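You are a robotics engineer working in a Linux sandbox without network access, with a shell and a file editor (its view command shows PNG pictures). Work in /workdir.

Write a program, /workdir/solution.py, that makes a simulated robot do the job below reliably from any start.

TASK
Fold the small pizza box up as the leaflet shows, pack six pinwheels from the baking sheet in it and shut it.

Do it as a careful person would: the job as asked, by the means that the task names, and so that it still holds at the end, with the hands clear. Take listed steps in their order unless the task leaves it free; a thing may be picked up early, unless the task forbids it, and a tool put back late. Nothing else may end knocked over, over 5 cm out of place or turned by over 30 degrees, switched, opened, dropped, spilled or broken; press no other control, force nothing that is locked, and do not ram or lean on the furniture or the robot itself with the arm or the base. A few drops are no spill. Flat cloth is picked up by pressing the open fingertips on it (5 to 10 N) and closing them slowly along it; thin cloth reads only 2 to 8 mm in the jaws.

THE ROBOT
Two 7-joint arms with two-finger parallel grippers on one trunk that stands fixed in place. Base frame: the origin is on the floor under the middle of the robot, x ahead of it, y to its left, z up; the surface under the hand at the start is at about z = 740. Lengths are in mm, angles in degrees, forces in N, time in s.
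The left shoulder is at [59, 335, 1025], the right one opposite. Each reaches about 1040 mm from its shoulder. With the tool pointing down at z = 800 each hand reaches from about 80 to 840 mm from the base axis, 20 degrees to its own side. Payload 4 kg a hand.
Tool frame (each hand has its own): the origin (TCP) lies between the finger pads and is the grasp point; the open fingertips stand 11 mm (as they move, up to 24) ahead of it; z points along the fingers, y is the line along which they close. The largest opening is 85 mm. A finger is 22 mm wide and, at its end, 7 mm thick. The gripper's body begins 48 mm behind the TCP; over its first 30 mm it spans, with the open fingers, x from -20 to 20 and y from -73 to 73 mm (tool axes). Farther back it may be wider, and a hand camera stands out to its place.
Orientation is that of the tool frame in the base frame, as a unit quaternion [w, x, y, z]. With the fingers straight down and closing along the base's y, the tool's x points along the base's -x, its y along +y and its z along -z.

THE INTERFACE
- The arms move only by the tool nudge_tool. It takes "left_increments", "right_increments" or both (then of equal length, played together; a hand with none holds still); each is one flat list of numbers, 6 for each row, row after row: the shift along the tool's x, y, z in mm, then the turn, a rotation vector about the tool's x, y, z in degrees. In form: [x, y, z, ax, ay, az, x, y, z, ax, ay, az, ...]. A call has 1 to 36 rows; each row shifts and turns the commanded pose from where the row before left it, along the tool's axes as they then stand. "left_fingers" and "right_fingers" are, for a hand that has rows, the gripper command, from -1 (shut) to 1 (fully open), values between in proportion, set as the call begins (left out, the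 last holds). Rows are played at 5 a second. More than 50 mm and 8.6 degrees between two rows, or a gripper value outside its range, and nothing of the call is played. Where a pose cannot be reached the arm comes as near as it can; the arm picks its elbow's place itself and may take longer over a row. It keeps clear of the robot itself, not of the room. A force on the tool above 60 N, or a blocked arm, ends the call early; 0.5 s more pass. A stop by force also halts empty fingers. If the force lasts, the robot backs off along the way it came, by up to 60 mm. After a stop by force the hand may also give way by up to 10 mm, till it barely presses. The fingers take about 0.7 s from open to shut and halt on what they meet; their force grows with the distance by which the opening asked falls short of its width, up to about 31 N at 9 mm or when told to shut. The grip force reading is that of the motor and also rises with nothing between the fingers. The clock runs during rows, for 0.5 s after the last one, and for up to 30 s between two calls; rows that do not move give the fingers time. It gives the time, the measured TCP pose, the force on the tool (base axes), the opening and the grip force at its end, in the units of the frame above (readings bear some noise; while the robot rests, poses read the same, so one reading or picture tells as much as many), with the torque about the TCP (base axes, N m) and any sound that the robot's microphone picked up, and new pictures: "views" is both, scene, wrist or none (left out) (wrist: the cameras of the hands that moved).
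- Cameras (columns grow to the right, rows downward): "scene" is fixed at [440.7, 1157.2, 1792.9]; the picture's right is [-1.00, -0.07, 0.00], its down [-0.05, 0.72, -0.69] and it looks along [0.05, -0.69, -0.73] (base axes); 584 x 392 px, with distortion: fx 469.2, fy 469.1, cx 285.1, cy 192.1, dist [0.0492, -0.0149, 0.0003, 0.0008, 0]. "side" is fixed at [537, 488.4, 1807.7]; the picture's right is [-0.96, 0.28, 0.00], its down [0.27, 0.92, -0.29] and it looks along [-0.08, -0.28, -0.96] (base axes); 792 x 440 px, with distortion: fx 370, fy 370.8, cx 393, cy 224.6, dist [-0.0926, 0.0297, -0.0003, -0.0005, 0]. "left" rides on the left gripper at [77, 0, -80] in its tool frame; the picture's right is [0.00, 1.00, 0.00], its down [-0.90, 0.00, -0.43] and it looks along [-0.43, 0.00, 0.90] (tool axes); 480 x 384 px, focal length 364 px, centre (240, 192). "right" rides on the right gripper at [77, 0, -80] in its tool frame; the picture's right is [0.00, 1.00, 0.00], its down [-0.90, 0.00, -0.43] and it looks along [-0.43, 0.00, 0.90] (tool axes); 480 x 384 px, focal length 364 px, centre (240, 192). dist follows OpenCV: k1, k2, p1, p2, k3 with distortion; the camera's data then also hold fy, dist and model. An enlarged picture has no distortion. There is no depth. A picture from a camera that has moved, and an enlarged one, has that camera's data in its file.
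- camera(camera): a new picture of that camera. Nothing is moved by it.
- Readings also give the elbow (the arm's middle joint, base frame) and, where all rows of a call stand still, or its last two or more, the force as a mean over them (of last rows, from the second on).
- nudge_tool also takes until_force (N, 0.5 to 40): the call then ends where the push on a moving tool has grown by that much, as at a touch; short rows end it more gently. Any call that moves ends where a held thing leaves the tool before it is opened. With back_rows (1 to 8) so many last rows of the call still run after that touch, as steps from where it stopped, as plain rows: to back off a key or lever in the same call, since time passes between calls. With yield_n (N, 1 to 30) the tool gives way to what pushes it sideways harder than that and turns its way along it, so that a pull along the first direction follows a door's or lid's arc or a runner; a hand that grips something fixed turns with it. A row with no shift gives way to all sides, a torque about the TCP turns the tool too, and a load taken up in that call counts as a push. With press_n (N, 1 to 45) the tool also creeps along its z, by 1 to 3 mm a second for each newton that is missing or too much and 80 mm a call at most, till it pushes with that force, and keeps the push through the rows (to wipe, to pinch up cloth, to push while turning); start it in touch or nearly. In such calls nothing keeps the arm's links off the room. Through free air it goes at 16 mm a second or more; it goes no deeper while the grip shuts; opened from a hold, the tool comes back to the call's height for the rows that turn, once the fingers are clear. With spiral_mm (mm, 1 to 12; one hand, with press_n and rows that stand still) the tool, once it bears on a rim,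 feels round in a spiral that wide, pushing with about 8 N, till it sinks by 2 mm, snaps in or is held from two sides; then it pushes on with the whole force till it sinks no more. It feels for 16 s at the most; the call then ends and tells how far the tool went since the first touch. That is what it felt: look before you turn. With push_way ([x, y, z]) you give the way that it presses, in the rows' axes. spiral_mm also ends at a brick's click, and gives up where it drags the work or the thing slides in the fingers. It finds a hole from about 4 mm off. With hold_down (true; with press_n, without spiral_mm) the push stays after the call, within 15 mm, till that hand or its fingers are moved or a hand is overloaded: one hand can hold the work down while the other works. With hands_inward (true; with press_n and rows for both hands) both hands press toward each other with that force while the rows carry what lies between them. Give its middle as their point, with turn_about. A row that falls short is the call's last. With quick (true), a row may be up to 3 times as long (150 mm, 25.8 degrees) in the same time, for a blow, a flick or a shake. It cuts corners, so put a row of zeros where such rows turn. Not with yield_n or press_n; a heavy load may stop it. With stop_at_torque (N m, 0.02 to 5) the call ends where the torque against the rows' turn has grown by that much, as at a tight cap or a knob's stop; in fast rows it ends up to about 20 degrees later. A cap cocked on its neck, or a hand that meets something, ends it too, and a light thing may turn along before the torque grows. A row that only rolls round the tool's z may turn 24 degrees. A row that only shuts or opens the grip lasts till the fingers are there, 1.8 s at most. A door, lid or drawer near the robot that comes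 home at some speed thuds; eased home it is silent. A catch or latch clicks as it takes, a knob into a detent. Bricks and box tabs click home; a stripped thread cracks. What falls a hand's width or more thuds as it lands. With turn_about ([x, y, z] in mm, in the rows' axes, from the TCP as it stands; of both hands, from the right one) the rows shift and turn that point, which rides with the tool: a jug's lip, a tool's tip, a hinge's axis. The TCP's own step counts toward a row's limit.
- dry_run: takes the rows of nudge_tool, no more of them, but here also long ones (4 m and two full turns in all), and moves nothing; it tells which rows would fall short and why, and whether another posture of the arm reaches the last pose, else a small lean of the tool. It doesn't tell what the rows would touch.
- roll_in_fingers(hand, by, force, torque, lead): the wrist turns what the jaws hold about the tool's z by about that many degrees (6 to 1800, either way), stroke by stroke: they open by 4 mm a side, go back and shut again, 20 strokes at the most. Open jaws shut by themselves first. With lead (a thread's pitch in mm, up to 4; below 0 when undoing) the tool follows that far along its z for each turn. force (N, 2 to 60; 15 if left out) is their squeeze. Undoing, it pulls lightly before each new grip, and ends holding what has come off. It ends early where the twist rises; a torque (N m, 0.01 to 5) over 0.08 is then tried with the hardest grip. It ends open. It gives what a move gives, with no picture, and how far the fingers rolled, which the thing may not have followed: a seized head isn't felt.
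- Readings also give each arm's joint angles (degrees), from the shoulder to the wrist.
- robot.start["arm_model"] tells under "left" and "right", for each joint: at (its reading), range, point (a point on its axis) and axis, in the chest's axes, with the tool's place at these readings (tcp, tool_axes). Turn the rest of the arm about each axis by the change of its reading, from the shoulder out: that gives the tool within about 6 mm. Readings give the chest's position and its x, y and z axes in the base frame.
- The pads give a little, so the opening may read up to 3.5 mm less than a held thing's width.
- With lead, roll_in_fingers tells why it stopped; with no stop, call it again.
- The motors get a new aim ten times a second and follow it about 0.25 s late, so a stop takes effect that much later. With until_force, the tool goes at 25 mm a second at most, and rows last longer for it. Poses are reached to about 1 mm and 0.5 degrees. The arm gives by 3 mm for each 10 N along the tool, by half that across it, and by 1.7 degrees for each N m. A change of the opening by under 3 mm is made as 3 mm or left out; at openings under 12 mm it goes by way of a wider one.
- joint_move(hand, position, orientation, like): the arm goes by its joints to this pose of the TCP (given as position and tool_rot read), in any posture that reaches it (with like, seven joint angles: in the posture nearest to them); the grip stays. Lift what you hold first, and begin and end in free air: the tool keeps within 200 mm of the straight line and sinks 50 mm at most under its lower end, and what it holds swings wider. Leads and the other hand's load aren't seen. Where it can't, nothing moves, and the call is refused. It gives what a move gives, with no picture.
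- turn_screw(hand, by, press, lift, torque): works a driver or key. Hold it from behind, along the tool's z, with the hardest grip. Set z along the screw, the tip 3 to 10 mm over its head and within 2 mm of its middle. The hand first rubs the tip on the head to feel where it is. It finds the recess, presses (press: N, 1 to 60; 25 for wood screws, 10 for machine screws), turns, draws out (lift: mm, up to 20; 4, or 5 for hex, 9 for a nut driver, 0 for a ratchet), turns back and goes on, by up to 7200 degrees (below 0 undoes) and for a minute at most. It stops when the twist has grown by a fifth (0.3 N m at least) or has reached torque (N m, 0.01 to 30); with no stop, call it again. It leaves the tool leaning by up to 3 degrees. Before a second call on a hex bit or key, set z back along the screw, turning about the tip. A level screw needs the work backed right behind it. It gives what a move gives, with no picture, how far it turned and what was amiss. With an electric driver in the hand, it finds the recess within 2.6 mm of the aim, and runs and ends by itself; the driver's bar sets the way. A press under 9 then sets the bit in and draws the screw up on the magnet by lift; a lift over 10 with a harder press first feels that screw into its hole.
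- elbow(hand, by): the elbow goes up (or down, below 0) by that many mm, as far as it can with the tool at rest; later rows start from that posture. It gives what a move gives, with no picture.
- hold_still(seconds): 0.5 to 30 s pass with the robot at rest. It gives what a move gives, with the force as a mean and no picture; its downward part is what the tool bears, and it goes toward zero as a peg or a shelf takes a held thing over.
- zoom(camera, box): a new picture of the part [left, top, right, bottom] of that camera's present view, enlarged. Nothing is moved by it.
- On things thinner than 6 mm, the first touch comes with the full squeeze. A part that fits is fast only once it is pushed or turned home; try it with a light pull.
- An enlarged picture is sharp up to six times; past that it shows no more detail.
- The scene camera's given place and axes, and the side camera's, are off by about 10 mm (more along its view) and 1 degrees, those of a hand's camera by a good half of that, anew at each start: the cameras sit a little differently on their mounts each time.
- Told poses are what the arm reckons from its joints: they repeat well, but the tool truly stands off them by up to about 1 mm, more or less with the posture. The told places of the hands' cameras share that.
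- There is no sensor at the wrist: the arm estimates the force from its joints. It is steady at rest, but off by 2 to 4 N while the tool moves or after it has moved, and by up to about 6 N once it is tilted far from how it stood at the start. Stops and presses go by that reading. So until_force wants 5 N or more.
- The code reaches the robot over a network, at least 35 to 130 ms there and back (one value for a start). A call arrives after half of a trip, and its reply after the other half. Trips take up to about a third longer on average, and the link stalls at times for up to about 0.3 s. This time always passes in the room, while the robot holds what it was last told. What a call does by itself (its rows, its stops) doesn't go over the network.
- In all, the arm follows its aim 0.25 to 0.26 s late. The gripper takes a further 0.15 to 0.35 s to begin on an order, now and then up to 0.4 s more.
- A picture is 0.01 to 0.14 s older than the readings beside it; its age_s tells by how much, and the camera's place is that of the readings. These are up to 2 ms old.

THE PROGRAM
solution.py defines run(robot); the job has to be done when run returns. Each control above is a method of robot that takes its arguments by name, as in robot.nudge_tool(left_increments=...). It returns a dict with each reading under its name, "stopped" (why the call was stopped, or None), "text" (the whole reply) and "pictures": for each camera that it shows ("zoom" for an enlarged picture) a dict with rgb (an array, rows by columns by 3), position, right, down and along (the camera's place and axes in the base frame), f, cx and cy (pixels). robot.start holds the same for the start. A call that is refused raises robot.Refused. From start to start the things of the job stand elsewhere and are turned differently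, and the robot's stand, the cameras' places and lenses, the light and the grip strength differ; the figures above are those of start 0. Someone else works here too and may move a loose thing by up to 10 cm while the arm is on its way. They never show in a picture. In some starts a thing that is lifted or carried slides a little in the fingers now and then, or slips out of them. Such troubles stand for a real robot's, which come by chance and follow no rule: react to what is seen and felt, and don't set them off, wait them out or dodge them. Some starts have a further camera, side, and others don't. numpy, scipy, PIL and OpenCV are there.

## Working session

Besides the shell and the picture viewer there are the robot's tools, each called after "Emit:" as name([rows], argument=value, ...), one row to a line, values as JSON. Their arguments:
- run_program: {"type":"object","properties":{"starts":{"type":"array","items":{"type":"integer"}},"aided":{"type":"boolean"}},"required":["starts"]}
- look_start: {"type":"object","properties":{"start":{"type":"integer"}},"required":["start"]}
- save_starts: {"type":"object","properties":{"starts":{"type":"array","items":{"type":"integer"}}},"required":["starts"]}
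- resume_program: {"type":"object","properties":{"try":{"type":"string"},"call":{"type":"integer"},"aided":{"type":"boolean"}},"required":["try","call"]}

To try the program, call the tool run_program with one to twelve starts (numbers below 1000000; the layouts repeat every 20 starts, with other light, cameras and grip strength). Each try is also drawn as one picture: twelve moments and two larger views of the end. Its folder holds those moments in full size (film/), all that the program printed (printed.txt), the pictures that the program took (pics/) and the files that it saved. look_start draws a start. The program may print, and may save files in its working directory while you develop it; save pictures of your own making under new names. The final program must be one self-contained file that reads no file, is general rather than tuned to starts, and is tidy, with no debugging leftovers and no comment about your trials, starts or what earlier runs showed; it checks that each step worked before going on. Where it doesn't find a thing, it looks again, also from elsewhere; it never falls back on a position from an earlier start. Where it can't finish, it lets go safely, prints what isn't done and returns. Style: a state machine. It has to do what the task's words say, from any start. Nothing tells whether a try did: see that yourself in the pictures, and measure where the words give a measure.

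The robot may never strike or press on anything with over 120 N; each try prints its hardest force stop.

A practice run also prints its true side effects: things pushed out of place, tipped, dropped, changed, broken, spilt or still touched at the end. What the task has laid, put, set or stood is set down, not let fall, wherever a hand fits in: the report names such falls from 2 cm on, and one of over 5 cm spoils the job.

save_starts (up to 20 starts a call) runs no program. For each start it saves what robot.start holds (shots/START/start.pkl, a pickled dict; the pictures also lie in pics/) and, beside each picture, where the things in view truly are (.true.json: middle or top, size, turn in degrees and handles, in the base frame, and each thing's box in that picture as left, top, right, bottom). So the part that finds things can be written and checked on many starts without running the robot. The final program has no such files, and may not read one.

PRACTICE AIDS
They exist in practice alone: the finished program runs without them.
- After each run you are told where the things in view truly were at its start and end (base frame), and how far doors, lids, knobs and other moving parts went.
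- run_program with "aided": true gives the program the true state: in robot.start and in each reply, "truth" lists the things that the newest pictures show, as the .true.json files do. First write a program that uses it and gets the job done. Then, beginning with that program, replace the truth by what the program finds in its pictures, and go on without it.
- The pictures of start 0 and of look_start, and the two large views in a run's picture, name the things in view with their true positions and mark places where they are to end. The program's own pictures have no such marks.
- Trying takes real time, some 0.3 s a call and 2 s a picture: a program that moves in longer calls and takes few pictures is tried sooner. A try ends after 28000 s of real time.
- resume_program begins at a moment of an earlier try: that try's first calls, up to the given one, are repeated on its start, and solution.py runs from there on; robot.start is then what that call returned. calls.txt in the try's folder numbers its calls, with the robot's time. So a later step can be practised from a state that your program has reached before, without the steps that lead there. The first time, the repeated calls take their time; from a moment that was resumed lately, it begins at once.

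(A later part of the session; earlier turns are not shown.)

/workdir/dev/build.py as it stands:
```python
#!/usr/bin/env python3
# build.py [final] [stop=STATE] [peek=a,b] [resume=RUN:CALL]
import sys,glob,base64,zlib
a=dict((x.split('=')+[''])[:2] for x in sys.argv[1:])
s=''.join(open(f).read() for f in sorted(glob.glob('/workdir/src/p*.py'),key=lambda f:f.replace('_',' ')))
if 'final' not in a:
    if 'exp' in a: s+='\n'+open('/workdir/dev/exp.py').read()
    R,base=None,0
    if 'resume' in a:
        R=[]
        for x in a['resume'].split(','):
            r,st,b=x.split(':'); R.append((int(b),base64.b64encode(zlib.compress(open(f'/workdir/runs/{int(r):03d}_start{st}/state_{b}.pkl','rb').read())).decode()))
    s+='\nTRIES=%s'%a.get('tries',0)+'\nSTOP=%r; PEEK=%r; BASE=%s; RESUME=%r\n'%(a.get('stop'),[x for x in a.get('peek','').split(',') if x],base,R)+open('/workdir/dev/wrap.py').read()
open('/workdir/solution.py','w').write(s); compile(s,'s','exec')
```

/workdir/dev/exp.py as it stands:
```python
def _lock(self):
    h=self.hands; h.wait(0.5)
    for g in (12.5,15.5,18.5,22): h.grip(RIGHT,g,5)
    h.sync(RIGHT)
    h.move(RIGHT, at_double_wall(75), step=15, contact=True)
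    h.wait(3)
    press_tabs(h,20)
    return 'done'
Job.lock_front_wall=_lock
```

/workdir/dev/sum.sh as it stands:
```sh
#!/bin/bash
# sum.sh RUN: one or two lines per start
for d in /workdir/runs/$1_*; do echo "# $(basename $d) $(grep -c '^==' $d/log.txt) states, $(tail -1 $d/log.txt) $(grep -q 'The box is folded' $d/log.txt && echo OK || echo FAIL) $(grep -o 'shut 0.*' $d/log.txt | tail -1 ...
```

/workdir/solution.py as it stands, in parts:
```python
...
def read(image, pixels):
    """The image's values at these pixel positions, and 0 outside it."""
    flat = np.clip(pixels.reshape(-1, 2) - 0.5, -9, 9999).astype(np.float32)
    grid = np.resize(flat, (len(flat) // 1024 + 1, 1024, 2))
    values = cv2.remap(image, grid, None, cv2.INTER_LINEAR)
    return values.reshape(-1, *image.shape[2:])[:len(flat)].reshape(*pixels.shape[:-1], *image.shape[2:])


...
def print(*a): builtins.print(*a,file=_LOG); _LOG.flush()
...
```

Emit:
run_program(starts=[37282,142,162,182,143], aided=true)

```text
start 37282: the program ran to its end; ended at 1121 s after 633 calls; force stops 0; side effects: none; picture: runs/096_start37282/film.png
truly, at the start (base frame, mm): small pizza box middle [546.0, 216.0, 741.0], turned 30.0 degrees; pinwheel middle [683.0, -251.0, 755.0], turned -59.0 degrees; small pizza box inside top [545.0, 218.0, 743.0], turned 30.0 degrees; pinwheel middle [724.0, -146.0, 755.0], turned 27.0 degrees; pinwheel middle [693.0, -73.0, 755.0], turned -112.0 degrees; pinwheel middle [652.0, -177.0, 755.0], turned -167.0 degrees; pinwheel middle [621.0, -103.0, 755.0], turned -56.0 degrees; pinwheel middle [755.0, -220.0, 755.0], turned -178.0 degrees; small pizza box left side middle [441.0, 156.0, 741.0], turned to 0.0 degrees (shut 90.0, open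 0.0); small pizza box left front ear middle [504.0, 46.0, 741.0], turned to 0.0 degrees (shut 90.0, open 0.0); small pizza box left back ear middle [379.0, 266.0, 741.0], turned to 0.0 degrees (shut 90.0, open 0.0); small pizza box front wall middle [608.0, 107.0, 741.0], turned to -0.0 degrees (shut 90.0, open 0.0); small pizza box wall top middle [622.0, 82.0, 741.0], turned to -0.0 degrees (shut 90.0, open 0.0); small pizza box inner wall middle [636.0, 59.0, 741.0], turned to -0.0 degrees (shut 90.0, open 0.0); small pizza box back wall middle [484.0, 326.0, 741.0], turned to -0.0 degrees (shut 90.0, open 0.0); small pizza box right side middle [651.0, 276.0, 741.0], turned to 0.0 degrees (shut 90.0, open 0.0)
truly, at the end (base frame, mm): small pizza box middle [558.0, 118.0, 741.0], turned -2.0 degrees; pinwheel middle [616.0, 158.0, 754.0], turned -165.0 degrees; small pizza box inside top [558.0, 120.0, 743.0], turned -2.0 degrees; pinwheel middle [558.0, 158.0, 754.0], turned -112.0 degrees; pinwheel middle [504.0, 161.0, 754.0], turned -55.0 degrees; pinwheel middle [609.0, 88.0, 754.0], turned 26.0 degrees; pinwheel middle [555.0, 91.0, 754.0], turned -179.0 degrees; pinwheel middle [499.0, 91.0, 754.0], turned -59.0 degrees; baking sheet middle [688.0, -162.0, 744.0], turned -157.0 degrees; small pizza box wall top middle [554.0, 20.0, 791.0], turned to 87.5 degrees (shut 90.0, open 0.0); small pizza box front wall middle [554.0, 16.0, 766.0], turned to 89.4 degrees (shut 90.0, open 0.0); small pizza box inner wall middle [554.0, 23.0, 767.0], turned to 91.7 degrees (shut 90.0, open 0.0); small pizza box left front ear middle [486.0, 23.0, 766.0], turned to 89.6 degrees (shut 90.0, open 0.0); small pizza box lid flap middle [554.0, 27.0, 765.0], turned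 to 88.5 degrees (shut 90.0, open 0.0); small pizza box right front ear middle [621.0, 17.0, 766.0], turned to 89.6 degrees (shut 90.0, open 0.0); small pizza box back wall middle [562.0, 220.0, 766.0], turned to 89.9 degrees (shut 90.0, open 0.0)
truly, parts that move: small pizza box left side turns from 90 (shut) to 0 (open) degrees: 0 at the start, 0 to 143.1 on the way, 89.4 at the end; small pizza box left front ear turns from 90 (shut) to 0 (open) degrees: 0 at the start, -19.4 to 136.3 on the way, 89.6 at the end; small pizza box left back ear turns from 90 (shut) to 0 (open) degrees: 0 at the start, -19.3 to 142.3 on the way, 89.6 at the end; small pizza box front wall turns from 90 (shut) to 0 (open) degrees: -0 at the start, -0.1 to 90.6 on the way, 89.4 at the end; small pizza box wall top turns from 90 (shut) to 0 (open) degrees: -0 at the start, -0 to 101.3 on the way, 87.5 at the end; small pizza box inner wall turns from 90 (shut) to 0 (open) degrees: -0 at the start, -0.1 to 112.3 on the way, 91.7 at the end; small pizza box back wall turns from 90 (shut) to 0 (open) degrees: -0 at the start, -0 to 90.1 on the way, 89.9 at the end; small pizza box right side turns from 90 (shut) to 0 (open) degrees: 0 at the start, 0 to 139.4 on the way, 89.3 at the end

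start 142: the program ran to its end; ended at 1120 s after 627 calls; force stops 0; side effects: none; picture: runs/096_start142/film.png
truly, at the start (base frame, mm): small pizza box middle [546.0, 216.0, 741.0], turned 30.0 degrees; pinwheel middle [683.0, -251.0, 755.0], turned -59.0 degrees; small pizza box inside top [545.0, 218.0, 743.0], turned 30.0 degrees; pinwheel middle [724.0, -147.0, 755.0], turned 27.0 degrees; pinwheel middle [693.0, -73.0, 755.0], turned -112.0 degrees; pinwheel middle [652.0, -177.0, 755.0], turned -167.0 degrees; pinwheel middle [621.0, -104.0, 755.0], turned -56.0 degrees; pinwheel middle [755.0, -220.0, 755.0], turned -178.0 degrees; small pizza box left side middle [441.0, 156.0, 741.0], turned to 0.0 degrees (shut 90.0, open 0.0); small pizza box left front ear middle [504.0, 46.0, 741.0], turned to 0.0 degrees (shut 90.0, open 0.0); small pizza box left back ear middle [379.0, 266.0, 741.0], turned to 0.0 degrees (shut 90.0, open 0.0); small pizza box front wall middle [609.0, 106.0, 741.0], turned to -0.0 degrees (shut 90.0, open 0.0); small pizza box back wall middle [484.0, 326.0, 741.0], turned to -0.0 degrees (shut 90.0, open 0.0); small pizza box wall top middle [622.0, 82.0, 741.0], turned to -0.0 degrees (shut 90.0, open 0.0); baking sheet middle [688.0, -162.0, 744.0], turned -157.0 degrees; small pizza box inner wall middle [636.0, 58.0, 741.0], turned to -0.0 degrees (shut 90.0, open 0.0)
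truly, at the end (base frame, mm): small pizza box middle [558.0, 117.0, 741.0], turned -2.0 degrees; pinwheel middle [615.0, 156.0, 754.0], turned -165.0 degrees; small pizza box inside top [558.0, 119.0, 743.0], turned -2.0 degrees; pinwheel middle [556.0, 156.0, 754.0], turned -112.0 degrees; pinwheel middle [504.0, 158.0, 754.0], turned -54.0 degrees; pinwheel middle [611.0, 86.0, 754.0], turned 27.0 degrees; pinwheel middle [556.0, 88.0, 754.0], turned -177.0 degrees; pinwheel middle [500.0, 89.0, 754.0], turned -58.0 degrees; baking sheet middle [688.0, -162.0, 744.0], turned -157.0 degrees; small pizza box wall top middle [556.0, 19.0, 791.0], turned to 86.8 degrees (shut 90.0, open 0.0); small pizza box front wall middle [556.0, 15.0, 766.0], turned to 89.4 degrees (shut 90.0, open 0.0); small pizza box inner wall middle [556.0, 22.0, 767.0], turned to 92.4 degrees (shut 90.0, open 0.0); small pizza box left front ear middle [488.0, 20.0, 766.0], turned to 89.6 degrees (shut 90.0, open 0.0); small pizza box lid flap middle [556.0, 26.0, 764.0], turned to 88.1 degrees (shut 90.0, open 0.0); small pizza box right front ear middle [623.0, 17.0, 766.0], turned to 89.6 degrees (shut 90.0, open 0.0); small pizza box back wall middle [561.0, 219.0, 766.0], turned to 89.9 degrees (shut 90.0, open 0.0)
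truly, parts that move: small pizza box left side turns from 90 (shut) to 0 (open) degrees: 0 at the start, 0 to 140.6 on the way, 89.4 at the end; small pizza box left front ear turns from 90 (shut) to 0 (open) degrees: 0 at the start, -12.7 to 137.7 on the way, 89.6 at the end; small pizza box left back ear turns from 90 (shut) to 0 (open) degrees: 0 at the start, -12.7 to 146.5 on the way, 89.6 at the end; small pizza box front wall turns from 90 (shut) to 0 (open) degrees: -0 at the start, -0.1 to 90.7 on the way, 89.4 at the end; small pizza box back wall turns from 90 (shut) to 0 (open) degrees: -0 at the start, -0 to 90.3 on the way, 89.9 at the end; small pizza box wall top turns from 90 (shut) to 0 (open) degrees: -0 at the start, -0 to 100.9 on the way, 86.8 at the end; small pizza box inner wall turns from 90 (shut) to 0 (open) degrees: -0 at the start, -0 to 115.1 on the way, 92.4 at the end; small pizza box right side turns from 90 (shut) to 0 (open) degrees: 0 at the start, 0 to 140.5 on the way, 89.2 at the end

start 162: the program ran to its end; ended at 1120 s after 621 calls; force stops 0; side effects: none; picture: runs/096_start162/film.png
truly, at the start (base frame, mm): small pizza box middle [546.0, 216.0, 741.0], turned 30.0 degrees; pinwheel middle [683.0, -251.0, 755.0], turned -59.0 degrees; small pizza box inside top [545.0, 218.0, 743.0], turned 30.0 degrees; pinwheel middle [724.0, -147.0, 755.0], turned 27.0 degrees; pinwheel middle [693.0, -73.0, 755.0], turned -112.0 degrees; pinwheel middle [652.0, -177.0, 755.0], turned -167.0 degrees; pinwheel middle [621.0, -104.0, 755.0], turned -56.0 degrees; pinwheel middle [755.0, -220.0, 755.0], turned -178.0 degrees; small pizza box left side middle [441.0, 156.0, 741.0], turned to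 0.0 degrees (shut 90.0, open 0.0); small pizza box front wall middle [609.0, 106.0, 741.0], turned to -0.0 degrees (shut 90.0, open 0.0); small pizza box left front ear middle [504.0, 46.0, 741.0], turned to 0.0 degrees (shut 90.0, open 0.0); small pizza box wall top middle [622.0, 82.0, 741.0], turned to -0.0 degrees (shut 90.0, open 0.0); small pizza box back wall middle [484.0, 326.0, 741.0], turned to -0.0 degrees (shut 90.0, open 0.0); small pizza box left back ear middle [379.0, 266.0, 741.0], turned to 0.0 degrees (shut 90.0, open 0.0); small pizza box right side middle [651.0, 276.0, 741.0], turned to 0.0 degrees (shut 90.0, open 0.0); small pizza box inner wall middle [636.0, 58.0, 741.0], turned to -0.0 degrees (shut 90.0, open 0.0)
truly, at the end (base frame, mm): small pizza box middle [558.0, 116.0, 741.0], turned -2.0 degrees; pinwheel middle [614.0, 153.0, 754.0], turned -110.0 degrees; small pizza box inside top [558.0, 117.0, 743.0], turned -2.0 degrees; pinwheel middle [558.0, 153.0, 754.0], turned -55.0 degrees; pinwheel middle [503.0, 157.0, 754.0], turned 26.0 degrees; pinwheel middle [612.0, 84.0, 754.0], turned -166.0 degrees; pinwheel middle [556.0, 85.0, 754.0], turned -179.0 degrees; pinwheel middle [499.0, 87.0, 754.0], turned -59.0 degrees; baking sheet middle [688.0, -162.0, 744.0], turned -157.0 degrees; small pizza box wall top middle [555.0, 17.0, 791.0], turned to 87.1 degrees (shut 90.0, open 0.0); small pizza box front wall middle [555.0, 14.0, 766.0], turned to 89.4 degrees (shut 90.0, open 0.0); small pizza box left front ear middle [488.0, 19.0, 766.0], turned to 89.6 degrees (shut 90.0, open 0.0); small pizza box inner wall middle [555.0, 21.0, 767.0], turned to 92.1 degrees (shut 90.0, open 0.0); small pizza box lid flap middle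 [555.0, 25.0, 764.0], turned to 88.3 degrees (shut 90.0, open 0.0); small pizza box right front ear middle [623.0, 16.0, 766.0], turned to 89.6 degrees (shut 90.0, open 0.0); small pizza box back wall middle [561.0, 217.0, 766.0], turned to 90.0 degrees (shut 90.0, open 0.0)
truly, parts that move: small pizza box left side turns from 90 (shut) to 0 (open) degrees: 0 at the start, 0 to 140 on the way, 89.4 at the end; small pizza box front wall turns from 90 (shut) to 0 (open) degrees: -0 at the start, -0.1 to 90.9 on the way, 89.4 at the end; small pizza box left front ear turns from 90 (shut) to 0 (open) degrees: 0 at the start, -11.4 to 133.9 on the way, 89.6 at the end; small pizza box wall top turns from 90 (shut) to 0 (open) degrees: -0 at the start, -0 to 98.9 on the way, 87.1 at the end; small pizza box back wall turns from 90 (shut) to 0 (open) degrees: -0 at the start, -0 to 90.5 on the way, 90 at the end; small pizza box left back ear turns from 90 (shut) to 0 (open) degrees: 0 at the start, -11.4 to 147.9 on the way, 89.6 at the end; small pizza box right side turns from 90 (shut) to 0 (open) degrees: 0 at the start, 0 to 139.8 on the way, 89.3 at the end; small pizza box inner wall turns from 90 (shut) to 0 (open) degrees: -0 at the start, -1 to 110.6 on the way, 92.1 at the end

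start 182: the program ran to its end; ended at 1031 s after 595 calls; force stops 0; side effects: none; picture: runs/096_start182/film.png
truly, at the start (base frame, mm): small pizza box middle [546.0, 216.0, 741.0], turned 30.0 degrees; pinwheel middle [683.0, -251.0, 755.0], turned -59.0 degrees; small pizza box inside top [545.0, 218.0, 743.0], turned 30.0 degrees; pinwheel middle [724.0, -147.0, 755.0], turned 27.0 degrees; pinwheel middle [693.0, -73.0, 755.0], turned -112.0 degrees; pinwheel middle [652.0, -177.0, 755.0], turned -167.0 degrees; pinwheel middle [621.0, -104.0, 755.0], turned -56.0 degrees; pinwheel middle [755.0, -220.0, 755.0], turned -178.0 degrees; small pizza box left side middle [441.0, 156.0, 741.0], turned to 0.0 degrees (shut 90.0, open 0.0); small pizza box front wall middle [609.0, 106.0, 741.0], turned to -0.0 degrees (shut 90.0, open 0.0); small pizza box left front ear middle [504.0, 46.0, 741.0], turned to 0.0 degrees (shut 90.0, open 0.0); small pizza box wall top middle [622.0, 82.0, 741.0], turned to -0.0 degrees (shut 90.0, open 0.0); small pizza box back wall middle [484.0, 326.0, 741.0], turned to -0.0 degrees (shut 90.0, open 0.0); small pizza box inner wall middle [636.0, 58.0, 741.0], turned to -0.0 degrees (shut 90.0, open 0.0); baking sheet middle [688.0, -162.0, 744.0], turned -157.0 degrees; small pizza box left back ear middle [379.0, 266.0, 741.0], turned to 0.0 degrees (shut 90.0, open 0.0)
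truly, at the end (base frame, mm): small pizza box middle [557.0, 118.0, 741.0], turned -1.0 degrees; pinwheel middle [612.0, 160.0, 754.0], turned -165.0 degrees; small pizza box inside top [557.0, 119.0, 743.0], turned -1.0 degrees; pinwheel middle [554.0, 159.0, 754.0], turned -112.0 degrees; pinwheel middle [499.0, 161.0, 754.0], turned -55.0 degrees; pinwheel middle [609.0, 90.0, 754.0], turned 26.0 degrees; pinwheel middle [552.0, 89.0, 754.0], turned -179.0 degrees; pinwheel middle [498.0, 92.0, 754.0], turned -59.0 degrees; baking sheet middle [688.0, -162.0, 744.0], turned -157.0 degrees; small pizza box wall top middle [555.0, 19.0, 791.0], turned to 88.2 degrees (shut 90.0, open 0.0); small pizza box front wall middle [555.0, 16.0, 766.0], turned to 89.4 degrees (shut 90.0, open 0.0); small pizza box left front ear middle [488.0, 21.0, 766.0], turned to 89.6 degrees (shut 90.0, open 0.0); small pizza box inner wall middle [555.0, 23.0, 767.0], turned to 91.0 degrees (shut 90.0, open 0.0); small pizza box lid flap middle [555.0, 27.0, 764.0], turned to 86.0 degrees (shut 90.0, open 0.0); small pizza box right front ear middle [623.0, 18.0, 766.0], turned to 89.6 degrees (shut 90.0, open 0.0); small pizza box back wall middle [559.0, 220.0, 766.0], turned to 88.2 degrees (shut 90.0, open 0.0)
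truly, parts that move: small pizza box left side turns from 90 (shut) to 0 (open) degrees: 0 at the start, 0 to 142.3 on the way, 89.5 at the end; small pizza box front wall turns from 90 (shut) to 0 (open) degrees: -0 at the start, -0 to 90.6 on the way, 89.4 at the end; small pizza box left front ear turns from 90 (shut) to 0 (open) degrees: 0 at the start, -17.4 to 138.5 on the way, 89.6 at the end; small pizza box wall top turns from 90 (shut) to 0 (open) degrees: -0 at the start, -0 to 101.5 on the way, 88.2 at the end; small pizza box back wall turns from 90 (shut) to 0 (open) degrees: -0 at the start, -0 to 88.7 on the way, 88.2 at the end; small pizza box inner wall turns from 90 (shut) to 0 (open) degrees: -0 at the start, -0.2 to 111 on the way, 91 at the end; small pizza box left back ear turns from 90 (shut) to 0 (open) degrees: 0 at the start, -17.3 to 144.9 on the way, 89.5 at the end; small pizza box right side turns from 90 (shut) to 0 (open) degrees: 0 at the start, 0 to 140.3 on the way, 89.5 at the end

start 143: the program ran to its end; ended at 1094 s after 605 calls; force stops 0; side effects: none; picture: runs/096_start143/film.png
truly, at the start (base frame, mm): small pizza box middle [400.0, 273.0, 741.0], turned 16.0 degrees; pinwheel middle [489.0, -175.0, 755.0], turned 118.0 degrees; small pizza box inside top [399.0, 275.0, 743.0], turned 16.0 degrees; pinwheel middle [465.0, -99.0, 755.0], turned 8.0 degrees; pinwheel middle [442.0, -22.0, 755.0], turned 115.0 degrees; pinwheel middle [414.0, -198.0, 755.0], turned 62.0 degrees; pinwheel middle [367.0, -45.0, 755.0], turned -3.0 degrees; pinwheel middle [391.0, -122.0, 755.0], turned -159.0 degrees; small pizza box right front ear middle [551.0, 183.0, 741.0], turned to -0.0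 degrees (shut 90.0, open 0.0); small pizza box front wall middle [434.0, 152.0, 741.0], turned to -0.0 degrees (shut 90.0, open 0.0); small pizza box wall top middle [441.0, 125.0, 741.0], turned to -0.0 degrees (shut 90.0, open 0.0); small pizza box inner wall middle [449.0, 99.0, 741.0], turned to 0.0 degrees (shut 90.0, open 0.0); small pizza box right side middle [516.0, 306.0, 741.0], turned to 0.0 degrees (shut 90.0, open 0.0); baking sheet middle [428.0, -110.0, 744.0], turned 17.0 degrees; pizza box leaflet middle [766.0, 277.0, 873.0], turned -71.0 degrees; small pizza box left front ear middle [318.0, 118.0, 741.0], turned to -0.0 degrees (shut 90.0, open 0.0)
truly, at the end (base frame, mm): small pizza box middle [422.0, 157.0, 741.0], turned 2.0 degrees; pinwheel middle [475.0, 196.0, 754.0], turned 114.0 degrees; small pizza box inside top [422.0, 159.0, 743.0], turned 2.0 degrees; pinwheel middle [418.0, 196.0, 754.0], turned -3.0 degrees; pinwheel middle [365.0, 195.0, 754.0], turned 7.0 degrees; pinwheel middle [477.0, 128.0, 754.0], turned -158.0 degrees; pinwheel middle [423.0, 127.0, 754.0], turned 118.0 degrees; pinwheel middle [368.0, 125.0, 754.0], turned 62.0 degrees; baking sheet middle [428.0, -110.0, 744.0], turned 17.0 degrees; small pizza box wall top middle [425.0, 59.0, 791.0], turned to 88.2 degrees (shut 90.0, open 0.0); small pizza box front wall middle [425.0, 55.0, 766.0], turned to 89.4 degrees (shut 90.0, open 0.0); small pizza box inner wall middle [425.0, 62.0, 767.0], turned to 90.9 degrees (shut 90.0, open 0.0); small pizza box left front ear middle [358.0, 57.0, 766.0], turned to 89.6 degrees (shut 90.0, open 0.0); small pizza box lid flap middle [425.0, 66.0, 765.0], turned to 88.8 degrees (shut 90.0, open 0.0); small pizza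 box right front ear middle [493.0, 61.0, 766.0], turned to 89.6 degrees (shut 90.0, open 0.0); small pizza box back wall middle [419.0, 259.0, 766.0], turned to 90.2 degrees (shut 90.0, open 0.0)
truly, parts that move: small pizza box right front ear turns from 90 (shut) to 0 (open) degrees: -0 at the start, -13.5 to 135.8 on the way, 89.6 at the end; small pizza box front wall turns from 90 (shut) to 0 (open) degrees: -0 at the start, -0.1 to 90.6 on the way, 89.4 at the end; small pizza box wall top turns from 90 (shut) to 0 (open) degrees: -0 at the start, -0 to 98.7 on the way, 88.2 at the end; small pizza box inner wall turns from 90 (shut) to 0 (open) degrees: 0 at the start, 0 to 110.6 on the way, 90.9 at the end; small pizza box right side turns from 90 (shut) to 0 (open) degrees: 0 at the start, 0 to 141 on the way, 89.4 at the end; small pizza box left front ear turns from 90 (shut) to 0 (open) degrees: -0 at the start, -14.4 to 135.7 on the way, 89.6 at the end; small pizza box left side turns from 90 (shut) to 0 (open) degrees: 0 at the start, 0 to 141.4 on the way, 89.3 at the end; small pizza box back wall turns from 90 (shut) to 0 (open) degrees: -0 at the start, -0 to 90.5 on the way, 90.2 at the end
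```

```bash
cd /workdir; dev/sum.sh 096; cat runs/096_start182/log.txt | cut -c1-170 | head -90
```

```text
# 096_start142 16 states, end call 627 t1120 real1614 OK 0.00 LID=92/92 FLA=66/88
# 096_start143 16 states, end call 605 t1094 real1602 OK 0.00 LID=92/92 FLA=68/89
# 096_start162 16 states, end call 621 t1120 real1666 OK 0.00 LID=92/92 FLA=70/88
# 096_start182 16 states, end call 595 t1031 real1538 OK 0.00 LID=92/94 FLA=64/86
# 096_start37282 16 states, end call 633 t1121 real1626 OK 0.00 LID=92/92 FLA=66/88
== find_blank call 0 t0 real0
 cal left [-3.57  2.8   0.65  0.33  0.5  -0.03 -0.42] 546.1 218.1 29.9 d(0 2 -0)
== place_blank call 26 t36 real33
 v8 c29 l 1.00 0.30 545.8 218.4 29.9 d(-0 2 -0)
 v9 c39 l 1.00 0.36 586.5 210.3 2.1 d(-0 2 0)
 v10 c48 l 1.00 0.32 533.4 199.5 2.4 d(-1 2 0)
 v11 c57 l 1.00 0.35 540.1 196.1 -2.2 d(0 2 -0)
 v12 c66 l 1.00 0.32 557.6 190.1 -2.3 d(1 2 -0)
== calibrate_right call 66 t110 real127
 cal right [  3.85  -8.59 -12.42  -0.21  -0.1    0.9   -0.32] 558.0 188.9 -2.9 d(1 1 -1)
== fold_sides call 76 t125 real139
 v16 c84 l 0.99 0.43 558.5 193.0 -2.2 d(-1 2 -0) FS=-1/0
 v17 c96 l 0.99 0.43 558.2 194.4 -1.8 d(0 1 0) FS=11/12
 v18 c106 l 0.99 0.47 558.6 195.5 -1.9 d(-0 3 0) FS=83/83
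 v19 c116 r 1.00 0.52 558.2 191.2 -2.7 d(0 1 -1) NS=-0/0
 v20 c128 r 1.00 0.51 566.6 191.4 -2.3 d(1 1 -0) NS=6/9
 v21 c138 r 0.97 0.50 567.1 191.3 -2.3 d(1 1 -0) NS=84/84
== fold_front_ears call 138 t260 real339
 v22 c141 r 1.00 0.58 567.6 190.9 -2.4 d(2 1 -0)
  ear -6
 v23 c153 r 1.00 0.58 567.4 190.7 -2.3 d(1 1 -0) NFE=-6/81
  ear 80
 v24 c156 r 0.98 0.54 567.5 190.6 -2.3 d(1 1 -0)
  ear 0
 v25 c168 r 0.98 0.54 567.1 190.7 -2.3 d(1 1 -0) FFE=0/80
  ear 80
== lift_front_wall call 168 t322 real425
 v27 c174 r 0.95 0.36 567.0 190.5 -2.3 d(1 0 -0) FW=0/0 WT=-1/?
 v29 c190 r 0.95 0.37 567.0 191.3 -2.2 d(1 1 -0) FW=2/1 WT=13/?
 v31 c203 r 0.94 0.40 567.1 191.5 -2.2 d(1 1 -0) FW=2/1 WT=57/?
 v33 c218 r 0.94 0.41 567.2 192.1 -2.1 d(1 1 -0) FW=20/19 WT=57/?
== roll_front_wall call 218 t424 real585
== lock_front_wall call 237 t463 real659
  heard 248 click, click
== fold_back_ears call 250 t485 real698
 v34 c256 l 1.00 0.32 560.2 192.9 -1.9 d(0 2 0) WT=85/92 IW=94/87
 v35 c262 l 0.99 0.38 559.7 194.9 -1.8 d(-0 3 0) WT=85/92 IW=94/88
  ear -2
 v36 c271 l 0.99 0.36 559.4 194.5 -1.6 d(-1 2 0) WT=85/92 IW=94/88 FBE=-2/84
  ear 82
 v37 c274 l 0.99 0.31 559.3 194.7 -1.6 d(-1 3 0) WT=85/92 IW=94/88
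  ear -4
 v38 c283 l 1.00 0.32 559.5 194.6 -1.6 d(-1 3 0) WT=85/92 IW=94/88
  ear 82
== fold_back_wall call 284 t540 real820
 v39 c289 l 0.96 0.29 560.4 195.1 -1.4 d(0 3 1) WT=85/91 IW=94/88 BW=0/?
 v40 c301 l 0.95 0.39 557.5 127.9 -0.7 d(2 2 0) WT=85/89 BW=29/?
== fold_lid_edges call 301 t580 real884
 v41 c308 l 0.95 0.40 556.8 130.0 -0.6 d(1 2 0) WT=85/89 FW=1/?
 v42 c320 l 0.92 0.43 556.8 130.1 -0.3 d(1 2 1) WT=85/89 FW=68/?
 v43 c323 l 0.95 0.45 556.8 129.9 -0.3 d(1 2 1) WT=85/89 NW=2/?
 v44 c336 l 0.94 0.47 556.8 130.3 -0.3 d(1 2 1) WT=85/89 NW=71/?
 v45 c339 l 0.95 0.47 556.8 130.4 -0.3 d(1 2 1) WT=85/89 FLA=0/?
 v46 c350 l 0.94 0.56 556.4 131.1 -0.3 d(0 3 1) WT=85/89 FLA=62/?
== pack call 352 t703 real1145
 v47 c356 l 0.97 0.35 555.6 130.9 -0.5 d(-0 3 0)
 pw1/6 pw2/4 pw2/4 H v51 c373 l 0.96 0.48 556.2 130.0 -0.3 d(0 2 1)
 H v53 c383 l 0.97 0.35 555.6 131.0 -0.5 d(-0 3 0)
 pw2/4 pw5/3 pw2/3 H v57 c410 l 0.97 0.42 555.8 130.1 -0.6 d(-0 2 0)
 H v59 c420 l 0.97 0.35 555.4 130.9 -0.6 d(-1 3 0)
 pw2/4 pw4/2 pw1/3 H v63 c441 l 0.98 0.39 555.5 130.8 -0.6 d(-0 3 0)
 H v65 c451 l 0.96 0.36 555.8 131.0 -0.5 d(-0 3 0)
 pw3/4 pw3/2 pw1/3 H v69 c472 l 0.97 0.40 555.9 130.7 -0.5 d(-0 3 1)
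 H v71 c482 l 0.98 0.34 555.7 130.8 -0.5 d(-0 3 0)
 pw4/4 pw2/2 pw2/3 H v75 c503 l 0.98 0.38 555.7 130.7 -0.5 d(-0 3 0)
 H v77 c513 l 0.98 0.35 555.7 130.9 -0.5 d(-0 3 0)
 pw5/5 pw1/2 pw1/3 H v81 c536 l 0.98 0.37 555.7 130.8 -0.6 d(-0 3 0)
 H v83 c546 l 0.96 0.35 555.7 130.8 -0.5 d(-0 3 0)
== shut_wings call 546 t922 real1370
 v84 c550 l 0.91 0.58 556.7 130.7 -0.2 d(1 3 1) BW=30/?
== inspect_wings call 561 t956 real1424
 v85 c564 r 0.97 0.36 558.5 119.6 -1.2 d(1 3 -0) LID=64/64 NW=89/87 FW=88/87
== shut_flap call 564 t963 real1443
== inspect_lid call 586 t1010 real1519
 v87 shut 0.00 558.1 119.3 -1.6 d(1 1 -1) LID=92/94 FLA=64/86
The box is folded, packed with six pinwheels and shut.
end call 595 t1031 real1538
```

View /workdir/runs/096_start37282/film.png

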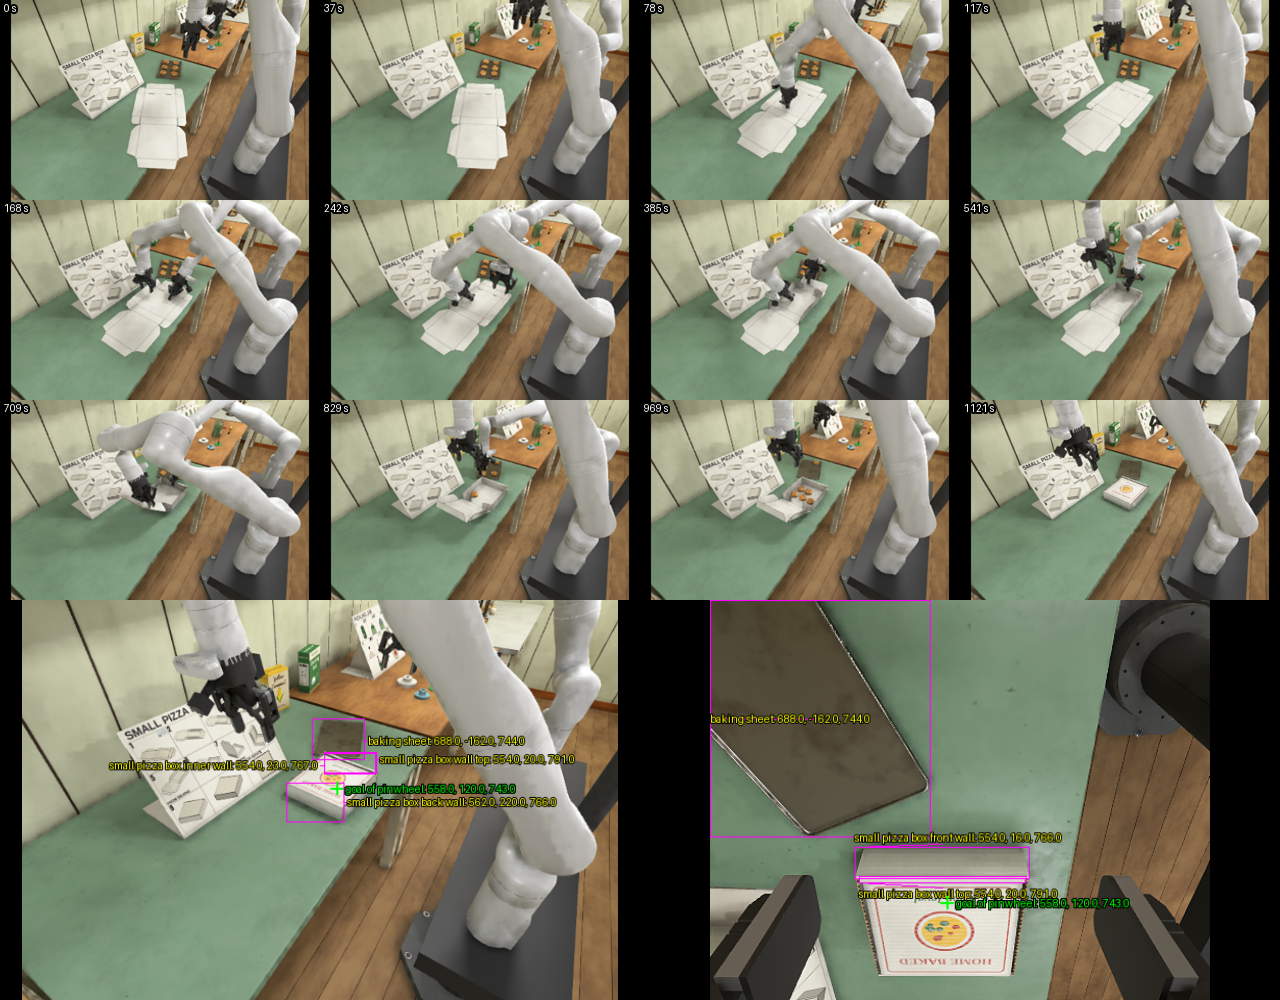

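```bash
cd /workdir; python3 dev/build.py final; awk 'length>120{print FILENAME": "FNR": "length}' solution.py; python3 -m pyflakes solution.py 2>&1 | head; grep -n -i -E "truth|open\(|pickle|debug|run0|start [0-9]|trial" solution.py; md5sum solution.py; cp solution.py /tmp/final_097.py; rm -rf /tmp/src_097; cp -r src /tmp/src_097; sed -n 1,75p solution.py
```

```text
python3.13: No module named pyflakes
1057:def ease_open(hands):
1076:                ease_open(hands)
1096:        ease_open(hands)
5faa25319b02aaf00ad7113a3fa9a09e  solution.py
"""Fold the small pizza box, pack six pinwheels in it and shut it.

Lengths are in mm, angles in degrees.  The box frame has its origin on the
table under the middle of the box's floor; u points away from the robot, v
toward the lid and z up.  A hand's attitude is (lean toward u, lean toward v,
roll); at roll 0 its camera is on the robot's side and its jaws close along v.
A pose is a point followed by an attitude.
"""
import math
import re
from collections import Counter
from contextlib import suppress
from dataclasses import dataclass, field, replace
from itertools import permutations

import cv2
import numpy as np
from scipy.spatial.transform import Rotation

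LEFT, RIGHT = "left", "right"
NEAR, FAR = -1, 1                 # the two sides of the box, as signs of u
TABLE_Z = 740.0


class Trouble(Exception):
    """A step did not turn out as it should."""


# ---------------------------------------------------------------- geometry

def vec(*values):
    return np.array(values, float)


def sin(angle):
    return math.sin(math.radians(angle))


def cos(angle):
    return math.cos(math.radians(angle))


def unit(v):
    return v / np.linalg.norm(v, axis=-1, keepdims=True)


def about_z(angle):
    return np.array([[cos(angle), -sin(angle), 0], [sin(angle), cos(angle), 0], [0, 0, 1]])


def turned(rotation_vector):
    return cv2.Rodrigues(np.radians(np.asarray(rotation_vector, float)))[0]


def wrapped(angle):
    return (angle + 180) % 360 - 180


def heading(angle):
    """The direction that rises from +v by this angle."""
    return vec(0, cos(angle), sin(angle))


U, V, UP = np.eye(3)


@dataclass(frozen=True)
class Frame:
    """An upright frame that stands on the table."""
    x: float = 0.0
    y: float = 0.0
    yaw: float = 0.0

    def world(self, points):
        return np.asarray(points, float) @ about_z(self.yaw).T + vec(self.x, self.y, TABLE_Z)
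```

```bash
cd /workdir; sed -n '/^def ease_open/,/^def pinch_inner/p' solution.py; python3 - <<'E'
import ast,re
s=open('/workdir/solution.py').read(); t=ast.parse(s)
names=[]
for n in ast.walk(t):
    if isinstance(n,(ast.FunctionDef,ast.ClassDef)): names.append(n.name)
for n in t.body:
    if isinstance(n,ast.Assign):
        for x in ast.walk(n):
            if isinstance(x,ast.Name) and isinstance(x.ctx,ast.Store): names.append(x.id)
    if isinstance(n,(ast.Import,ast.ImportFrom)): names+=[(a.asname or a.name).split('.')[0] for a in n.names]
print('unused:',[n for n in set(names) if len(re.findall(r'\b'+n+r'\b',s))<2])
E
```

```text
def ease_open(hands):
    """Let go of the double wall step by step, so that its tabs drop into their slots instead of jumping them."""
    for gap in (12.5, 15.5, 18.5):
        hands.grip(RIGHT, gap, 5)
    hands.release(RIGHT, 22)


def pinch_inner_wall(hands):
unused: ['__getitem__']
```

Emit:
run_program(starts=[20510,31731,42952,54173,65394,76615,87836,99057,110278,121499,132702,143925])

```text
start 20510: the program ran to its end; ended at 1043 s after 605 calls; force stops 0; side effects: none; picture: runs/097_start20510/film.png
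truly, at the start (base frame, mm): small pizza box middle [487.0, 183.0, 741.0], turned 28.0 degrees; pinwheel middle [350.0, -148.0, 755.0], turned 4.0 degrees; small pizza box inside top [486.0, 184.0, 743.0], turned 28.0 degrees; pinwheel middle [416.0, -294.0, 755.0], turned 69.0 degrees; pinwheel middle [454.0, -189.0, 755.0], turned 15.0 degrees; pinwheel middle [421.0, -116.0, 755.0], turned 122.0 degrees; pinwheel middle [487.0, -262.0, 755.0], turned 125.0 degrees; pinwheel middle [383.0, -221.0, 755.0], turned -152.0 degrees; small pizza box left side middle [380.0, 125.0, 741.0], turned to 0.0 degrees (shut 90.0, open 0.0); small pizza box left front ear middle [441.0, 13.0, 741.0], turned to -0.0 degrees (shut 90.0, open 0.0); small pizza box front wall middle [547.0, 72.0, 741.0], turned to -0.0 degrees (shut 90.0, open 0.0); small pizza box wall top middle [560.0, 47.0, 741.0], turned to -0.0 degrees (shut 90.0, open 0.0); small pizza box inner wall middle [573.0, 23.0, 741.0], turned to 0.0 degrees (shut 90.0, open 0.0); baking sheet middle [418.0, -205.0, 744.0], turned 24.0 degrees; small pizza box left back ear middle [320.0, 236.0, 741.0], turned to 0.0 degrees (shut 90.0, open 0.0); small pizza box back wall middle [427.0, 294.0, 741.0], turned to -0.0 degrees (shut 90.0, open 0.0)
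truly, at the end (base frame, mm): small pizza box middle [495.0, 115.0, 741.0], turned 2.0 degrees; pinwheel middle [547.0, 154.0, 754.0], turned 4.0 degrees; small pizza box inside top [495.0, 117.0, 743.0], turned 2.0 degrees; pinwheel middle [490.0, 153.0, 754.0], turned -178.0 degrees; pinwheel middle [437.0, 152.0, 754.0], turned 14.0 degrees; pinwheel middle [548.0, 85.0, 754.0], turned -152.0 degrees; pinwheel middle [495.0, 85.0, 754.0], turned 126.0 degrees; pinwheel middle [440.0, 83.0, 754.0], turned 70.0 degrees; baking sheet middle [418.0, -205.0, 744.0], turned 24.0 degrees; small pizza box wall top middle [498.0, 16.0, 791.0], turned to 87.5 degrees (shut 90.0, open 0.0); small pizza box front wall middle [498.0, 13.0, 766.0], turned to 89.4 degrees (shut 90.0, open 0.0); small pizza box left front ear middle [430.0, 15.0, 766.0], turned to 89.6 degrees (shut 90.0, open 0.0); small pizza box inner wall middle [498.0, 20.0, 767.0], turned to 91.7 degrees (shut 90.0, open 0.0); small pizza box lid flap middle [498.0, 24.0, 765.0], turned to 88.8 degrees (shut 90.0, open 0.0); small pizza box right front ear middle [565.0, 18.0, 766.0], turned to 89.6 degrees (shut 90.0, open 0.0); small pizza box back wall middle [492.0, 216.0, 766.0], turned to 90.2 degrees (shut 90.0, open 0.0)
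truly, parts that move: small pizza box left side turns from 90 (shut) to 0 (open) degrees: 0 at the start, 0 to 141.3 on the way, 89.4 at the end; small pizza box left front ear turns from 90 (shut) to 0 (open) degrees: -0 at the start, -14.2 to 137.9 on the way, 89.6 at the end; small pizza box front wall turns from 90 (shut) to 0 (open) degrees: -0 at the start, -0.1 to 90.6 on the way, 89.4 at the end; small pizza box wall top turns from 90 (shut) to 0 (open) degrees: -0 at the start, -0 to 98.4 on the way, 87.5 at the end; small pizza box inner wall turns from 90 (shut) to 0 (open) degrees: 0 at the start, 0 to 108 on the way, 91.7 at the end; small pizza box left back ear turns from 90 (shut) to 0 (open) degrees: 0 at the start, -14.2 to 147.1 on the way, 89.7 at the end; small pizza box back wall turns from 90 (shut) to 0 (open) degrees: -0 at the start, -0 to 90.5 on the way, 90.2 at the end; small pizza box right side turns from 90 (shut) to 0 (open) degrees: 0 at the start, 0 to 141.3 on the way, 89.2 at the end
The box is folded, packed with six pinwheels and shut.

start 31731: the program ran to its end; ended at 1036 s after 611 calls; force stops 0; side effects: none; picture: runs/097_start31731/film.png
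truly, at the start (base frame, mm): small pizza box middle [442.0, 171.0, 741.0], turned 20.0 degrees; pinwheel middle [473.0, -279.0, 755.0], turned -80.0 degrees; small pizza box inside top [441.0, 173.0, 743.0], turned 20.0 degrees; pinwheel middle [522.0, -179.0, 755.0], turned -91.0 degrees; pinwheel middle [548.0, -252.0, 755.0], turned 27.0 degrees; pinwheel middle [397.0, -305.0, 755.0], turned 30.0 degrees; pinwheel middle [371.0, -232.0, 755.0], turned -26.0 degrees; pinwheel middle [447.0, -205.0, 755.0], turned 113.0 degrees; small pizza box front wall middle [486.0, 53.0, 741.0], turned to -0.0 degrees (shut 90.0, open 0.0); small pizza box right front ear middle [600.0, 94.0, 741.0], turned to -0.0 degrees (shut 90.0, open 0.0); pizza box leaflet middle [731.0, 160.0, 873.0], turned -95.0 degrees; small pizza box wall top middle [496.0, 27.0, 741.0], turned to -0.0 degrees (shut 90.0, open 0.0); small pizza box inner wall middle [505.0, 1.0, 741.0], turned to 0.0 degrees (shut 90.0, open 0.0); baking sheet middle [460.0, -242.0, 744.0], turned -71.0 degrees; small pizza box right side middle [555.0, 213.0, 741.0], turned to 0.0 degrees (shut 90.0, open 0.0); small pizza box left front ear middle [373.0, 9.0, 741.0], turned to -0.0 degrees (shut 90.0, open 0.0)
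truly, at the end (base frame, mm): small pizza box middle [430.0, 118.0, 741.0], turned -1.0 degrees; pinwheel middle [486.0, 157.0, 754.0], turned -91.0 degrees; small pizza box inside top [430.0, 120.0, 743.0], turned -1.0 degrees; pinwheel middle [429.0, 160.0, 754.0], turned 114.0 degrees; pinwheel middle [377.0, 160.0, 754.0], turned -26.0 degrees; pinwheel middle [485.0, 89.0, 754.0], turned 27.0 degrees; pinwheel middle [428.0, 90.0, 754.0], turned -79.0 degrees; pinwheel middle [374.0, 92.0, 754.0], turned 31.0 degrees; baking sheet middle [460.0, -241.0, 744.0], turned -70.0 degrees; small pizza box wall top middle [429.0, 20.0, 791.0], turned to 88.3 degrees (shut 90.0, open 0.0); small pizza box front wall middle [429.0, 16.0, 766.0], turned to 89.4 degrees (shut 90.0, open 0.0); small pizza box inner wall middle [429.0, 24.0, 767.0], turned to 90.9 degrees (shut 90.0, open 0.0); small pizza box left front ear middle [361.0, 21.0, 766.0], turned to 89.6 degrees (shut 90.0, open 0.0); small pizza box lid flap middle [429.0, 27.0, 765.0], turned to 89.0 degrees (shut 90.0, open 0.0); small pizza box right front ear middle [496.0, 19.0, 766.0], turned to 89.6 degrees (shut 90.0, open 0.0); small pizza box back wall middle [432.0, 220.0, 766.0], turned to 90.3 degrees (shut 90.0, open 0.0)
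truly, parts that move: small pizza box front wall turns from 90 (shut) to 0 (open) degrees: -0 at the start, -0.1 to 90.6 on the way, 89.4 at the end; small pizza box right front ear turns from 90 (shut) to 0 (open) degrees: -0 at the start, -13.1 to 135.4 on the way, 89.6 at the end; small pizza box wall top turns from 90 (shut) to 0 (open) degrees: -0 at the start, -0 to 102.7 on the way, 88.3 at the end; small pizza box inner wall turns from 90 (shut) to 0 (open) degrees: 0 at the start, 0 to 112.5 on the way, 90.9 at the end; small pizza box right side turns from 90 (shut) to 0 (open) degrees: 0 at the start, 0 to 140.8 on the way, 89.4 at the end; small pizza box left front ear turns from 90 (shut) to 0 (open) degrees: -0 at the start, -14.5 to 139.1 on the way, 89.6 at the end; small pizza box back wall turns from 90 (shut) to 0 (open) degrees: -0 at the start, -0 to 90.5 on the way, 90.3 at the end; small pizza box left side turns from 90 (shut) to 0 (open) degrees: 0 at the start, 0 to 141.5 on the way, 89.3 at the end
The box is folded, packed with six pinwheels and shut.

start 42952: the program ran to its end; ended at 1032 s after 576 calls; force stops 0; side effects: none; picture: runs/097_start42952/film.png
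truly, at the start (base frame, mm): small pizza box middle [331.0, 171.0, 741.0], turned 4.0 degrees; pinwheel middle [397.0, -261.0, 755.0], turned 149.0 degrees; small pizza box inside top [331.0, 173.0, 743.0], turned 4.0 degrees; pinwheel middle [499.0, -215.0, 755.0], turned -157.0 degrees; pinwheel middle [426.0, -186.0, 755.0], turned -101.0 degrees; pinwheel middle [440.0, -364.0, 755.0], turned 138.0 degrees; pinwheel middle [469.0, -289.0, 755.0], turned -18.0 degrees; pinwheel middle [367.0, -335.0, 755.0], turned -104.0 degrees; small pizza box right front ear middle [460.0, 52.0, 741.0], turned to -0.0 degrees (shut 90.0, open 0.0); small pizza box front wall middle [339.0, 45.0, 741.0], turned to -0.0 degrees (shut 90.0, open 0.0); small pizza box wall top middle [341.0, 17.0, 741.0], turned to -0.0 degrees (shut 90.0, open 0.0); small pizza box right side middle [452.0, 179.0, 741.0], turned to 0.0 degrees (shut 90.0, open 0.0); small pizza box inner wall middle [343.0, -10.0, 741.0], turned to 0.0 degrees (shut 90.0, open 0.0); baking sheet middle [433.0, -275.0, 744.0], turned 158.0 degrees; pizza box leaflet middle [745.0, 107.0, 873.0], turned -78.0 degrees; small pizza box left front ear middle [219.0, 36.0, 741.0], turned to -0.0 degrees (shut 90.0, open 0.0)
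truly, at the end (base frame, mm): small pizza box middle [424.0, 114.0, 741.0], turned 4.0 degrees; pinwheel middle [476.0, 156.0, 754.0], turned -100.0 degrees; small pizza box inside top [424.0, 116.0, 743.0], turned 4.0 degrees; pinwheel middle [420.0, 152.0, 754.0], turned -157.0 degrees; pinwheel middle [365.0, 147.0, 754.0], turned 149.0 degrees; pinwheel middle [480.0, 87.0, 754.0], turned -19.0 degrees; pinwheel middle [426.0, 85.0, 754.0], turned -104.0 degrees; pinwheel middle [370.0, 79.0, 754.0], turned 137.0 degrees; baking sheet middle [433.0, -275.0, 744.0], turned 158.0 degrees; small pizza box wall top middle [431.0, 16.0, 791.0], turned to 87.3 degrees (shut 90.0, open 0.0); small pizza box front wall middle [432.0, 12.0, 766.0], turned to 89.4 degrees (shut 90.0, open 0.0); small pizza box left front ear middle [364.0, 11.0, 766.0], turned to 89.6 degrees (shut 90.0, open 0.0); small pizza box inner wall middle [431.0, 19.0, 767.0], turned to 91.9 degrees (shut 90.0, open 0.0); small pizza box lid flap middle [431.0, 23.0, 764.0], turned to 88.2 degrees (shut 90.0, open 0.0); small pizza box right front ear middle [499.0, 21.0, 766.0], turned to 89.6 degrees (shut 90.0, open 0.0); small pizza box back wall middle [416.0, 215.0, 766.0], turned to 90.0 degrees (shut 90.0, open 0.0)
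truly, parts that move: small pizza box right front ear turns from 90 (shut) to 0 (open) degrees: -0 at the start, -14.1 to 134.8 on the way, 89.6 at the end; small pizza box front wall turns from 90 (shut) to 0 (open) degrees: -0 at the start, -0.1 to 90.6 on the way, 89.4 at the end; small pizza box wall top turns from 90 (shut) to 0 (open) degrees: -0 at the start, -0 to 98.4 on the way, 87.3 at the end; small pizza box right side turns from 90 (shut) to 0 (open) degrees: 0 at the start, 0 to 141.3 on the way, 89.2 at the end; small pizza box inner wall turns from 90 (shut) to 0 (open) degrees: 0 at the start, -1 to 110.3 on the way, 91.9 at the end; small pizza box left front ear turns from 90 (shut) to 0 (open) degrees: -0 at the start, -22.5 to 132.8 on the way, 89.6 at the end; small pizza box right back ear turns from 90 (shut) to 0 (open) degrees: 0 at the start, -14.1 to 150.2 on the way, 89.6 at the end; small pizza box back wall turns from 90 (shut) to 0 (open) degrees: -0 at the start, -0 to 90.5 on the way, 90 at the end
The box is folded, packed with six pinwheels and shut.

start 54173: the program ran to its end; ended at 991 s after 567 calls; force stops 0; side effects: none; picture: runs/097_start54173/film.png
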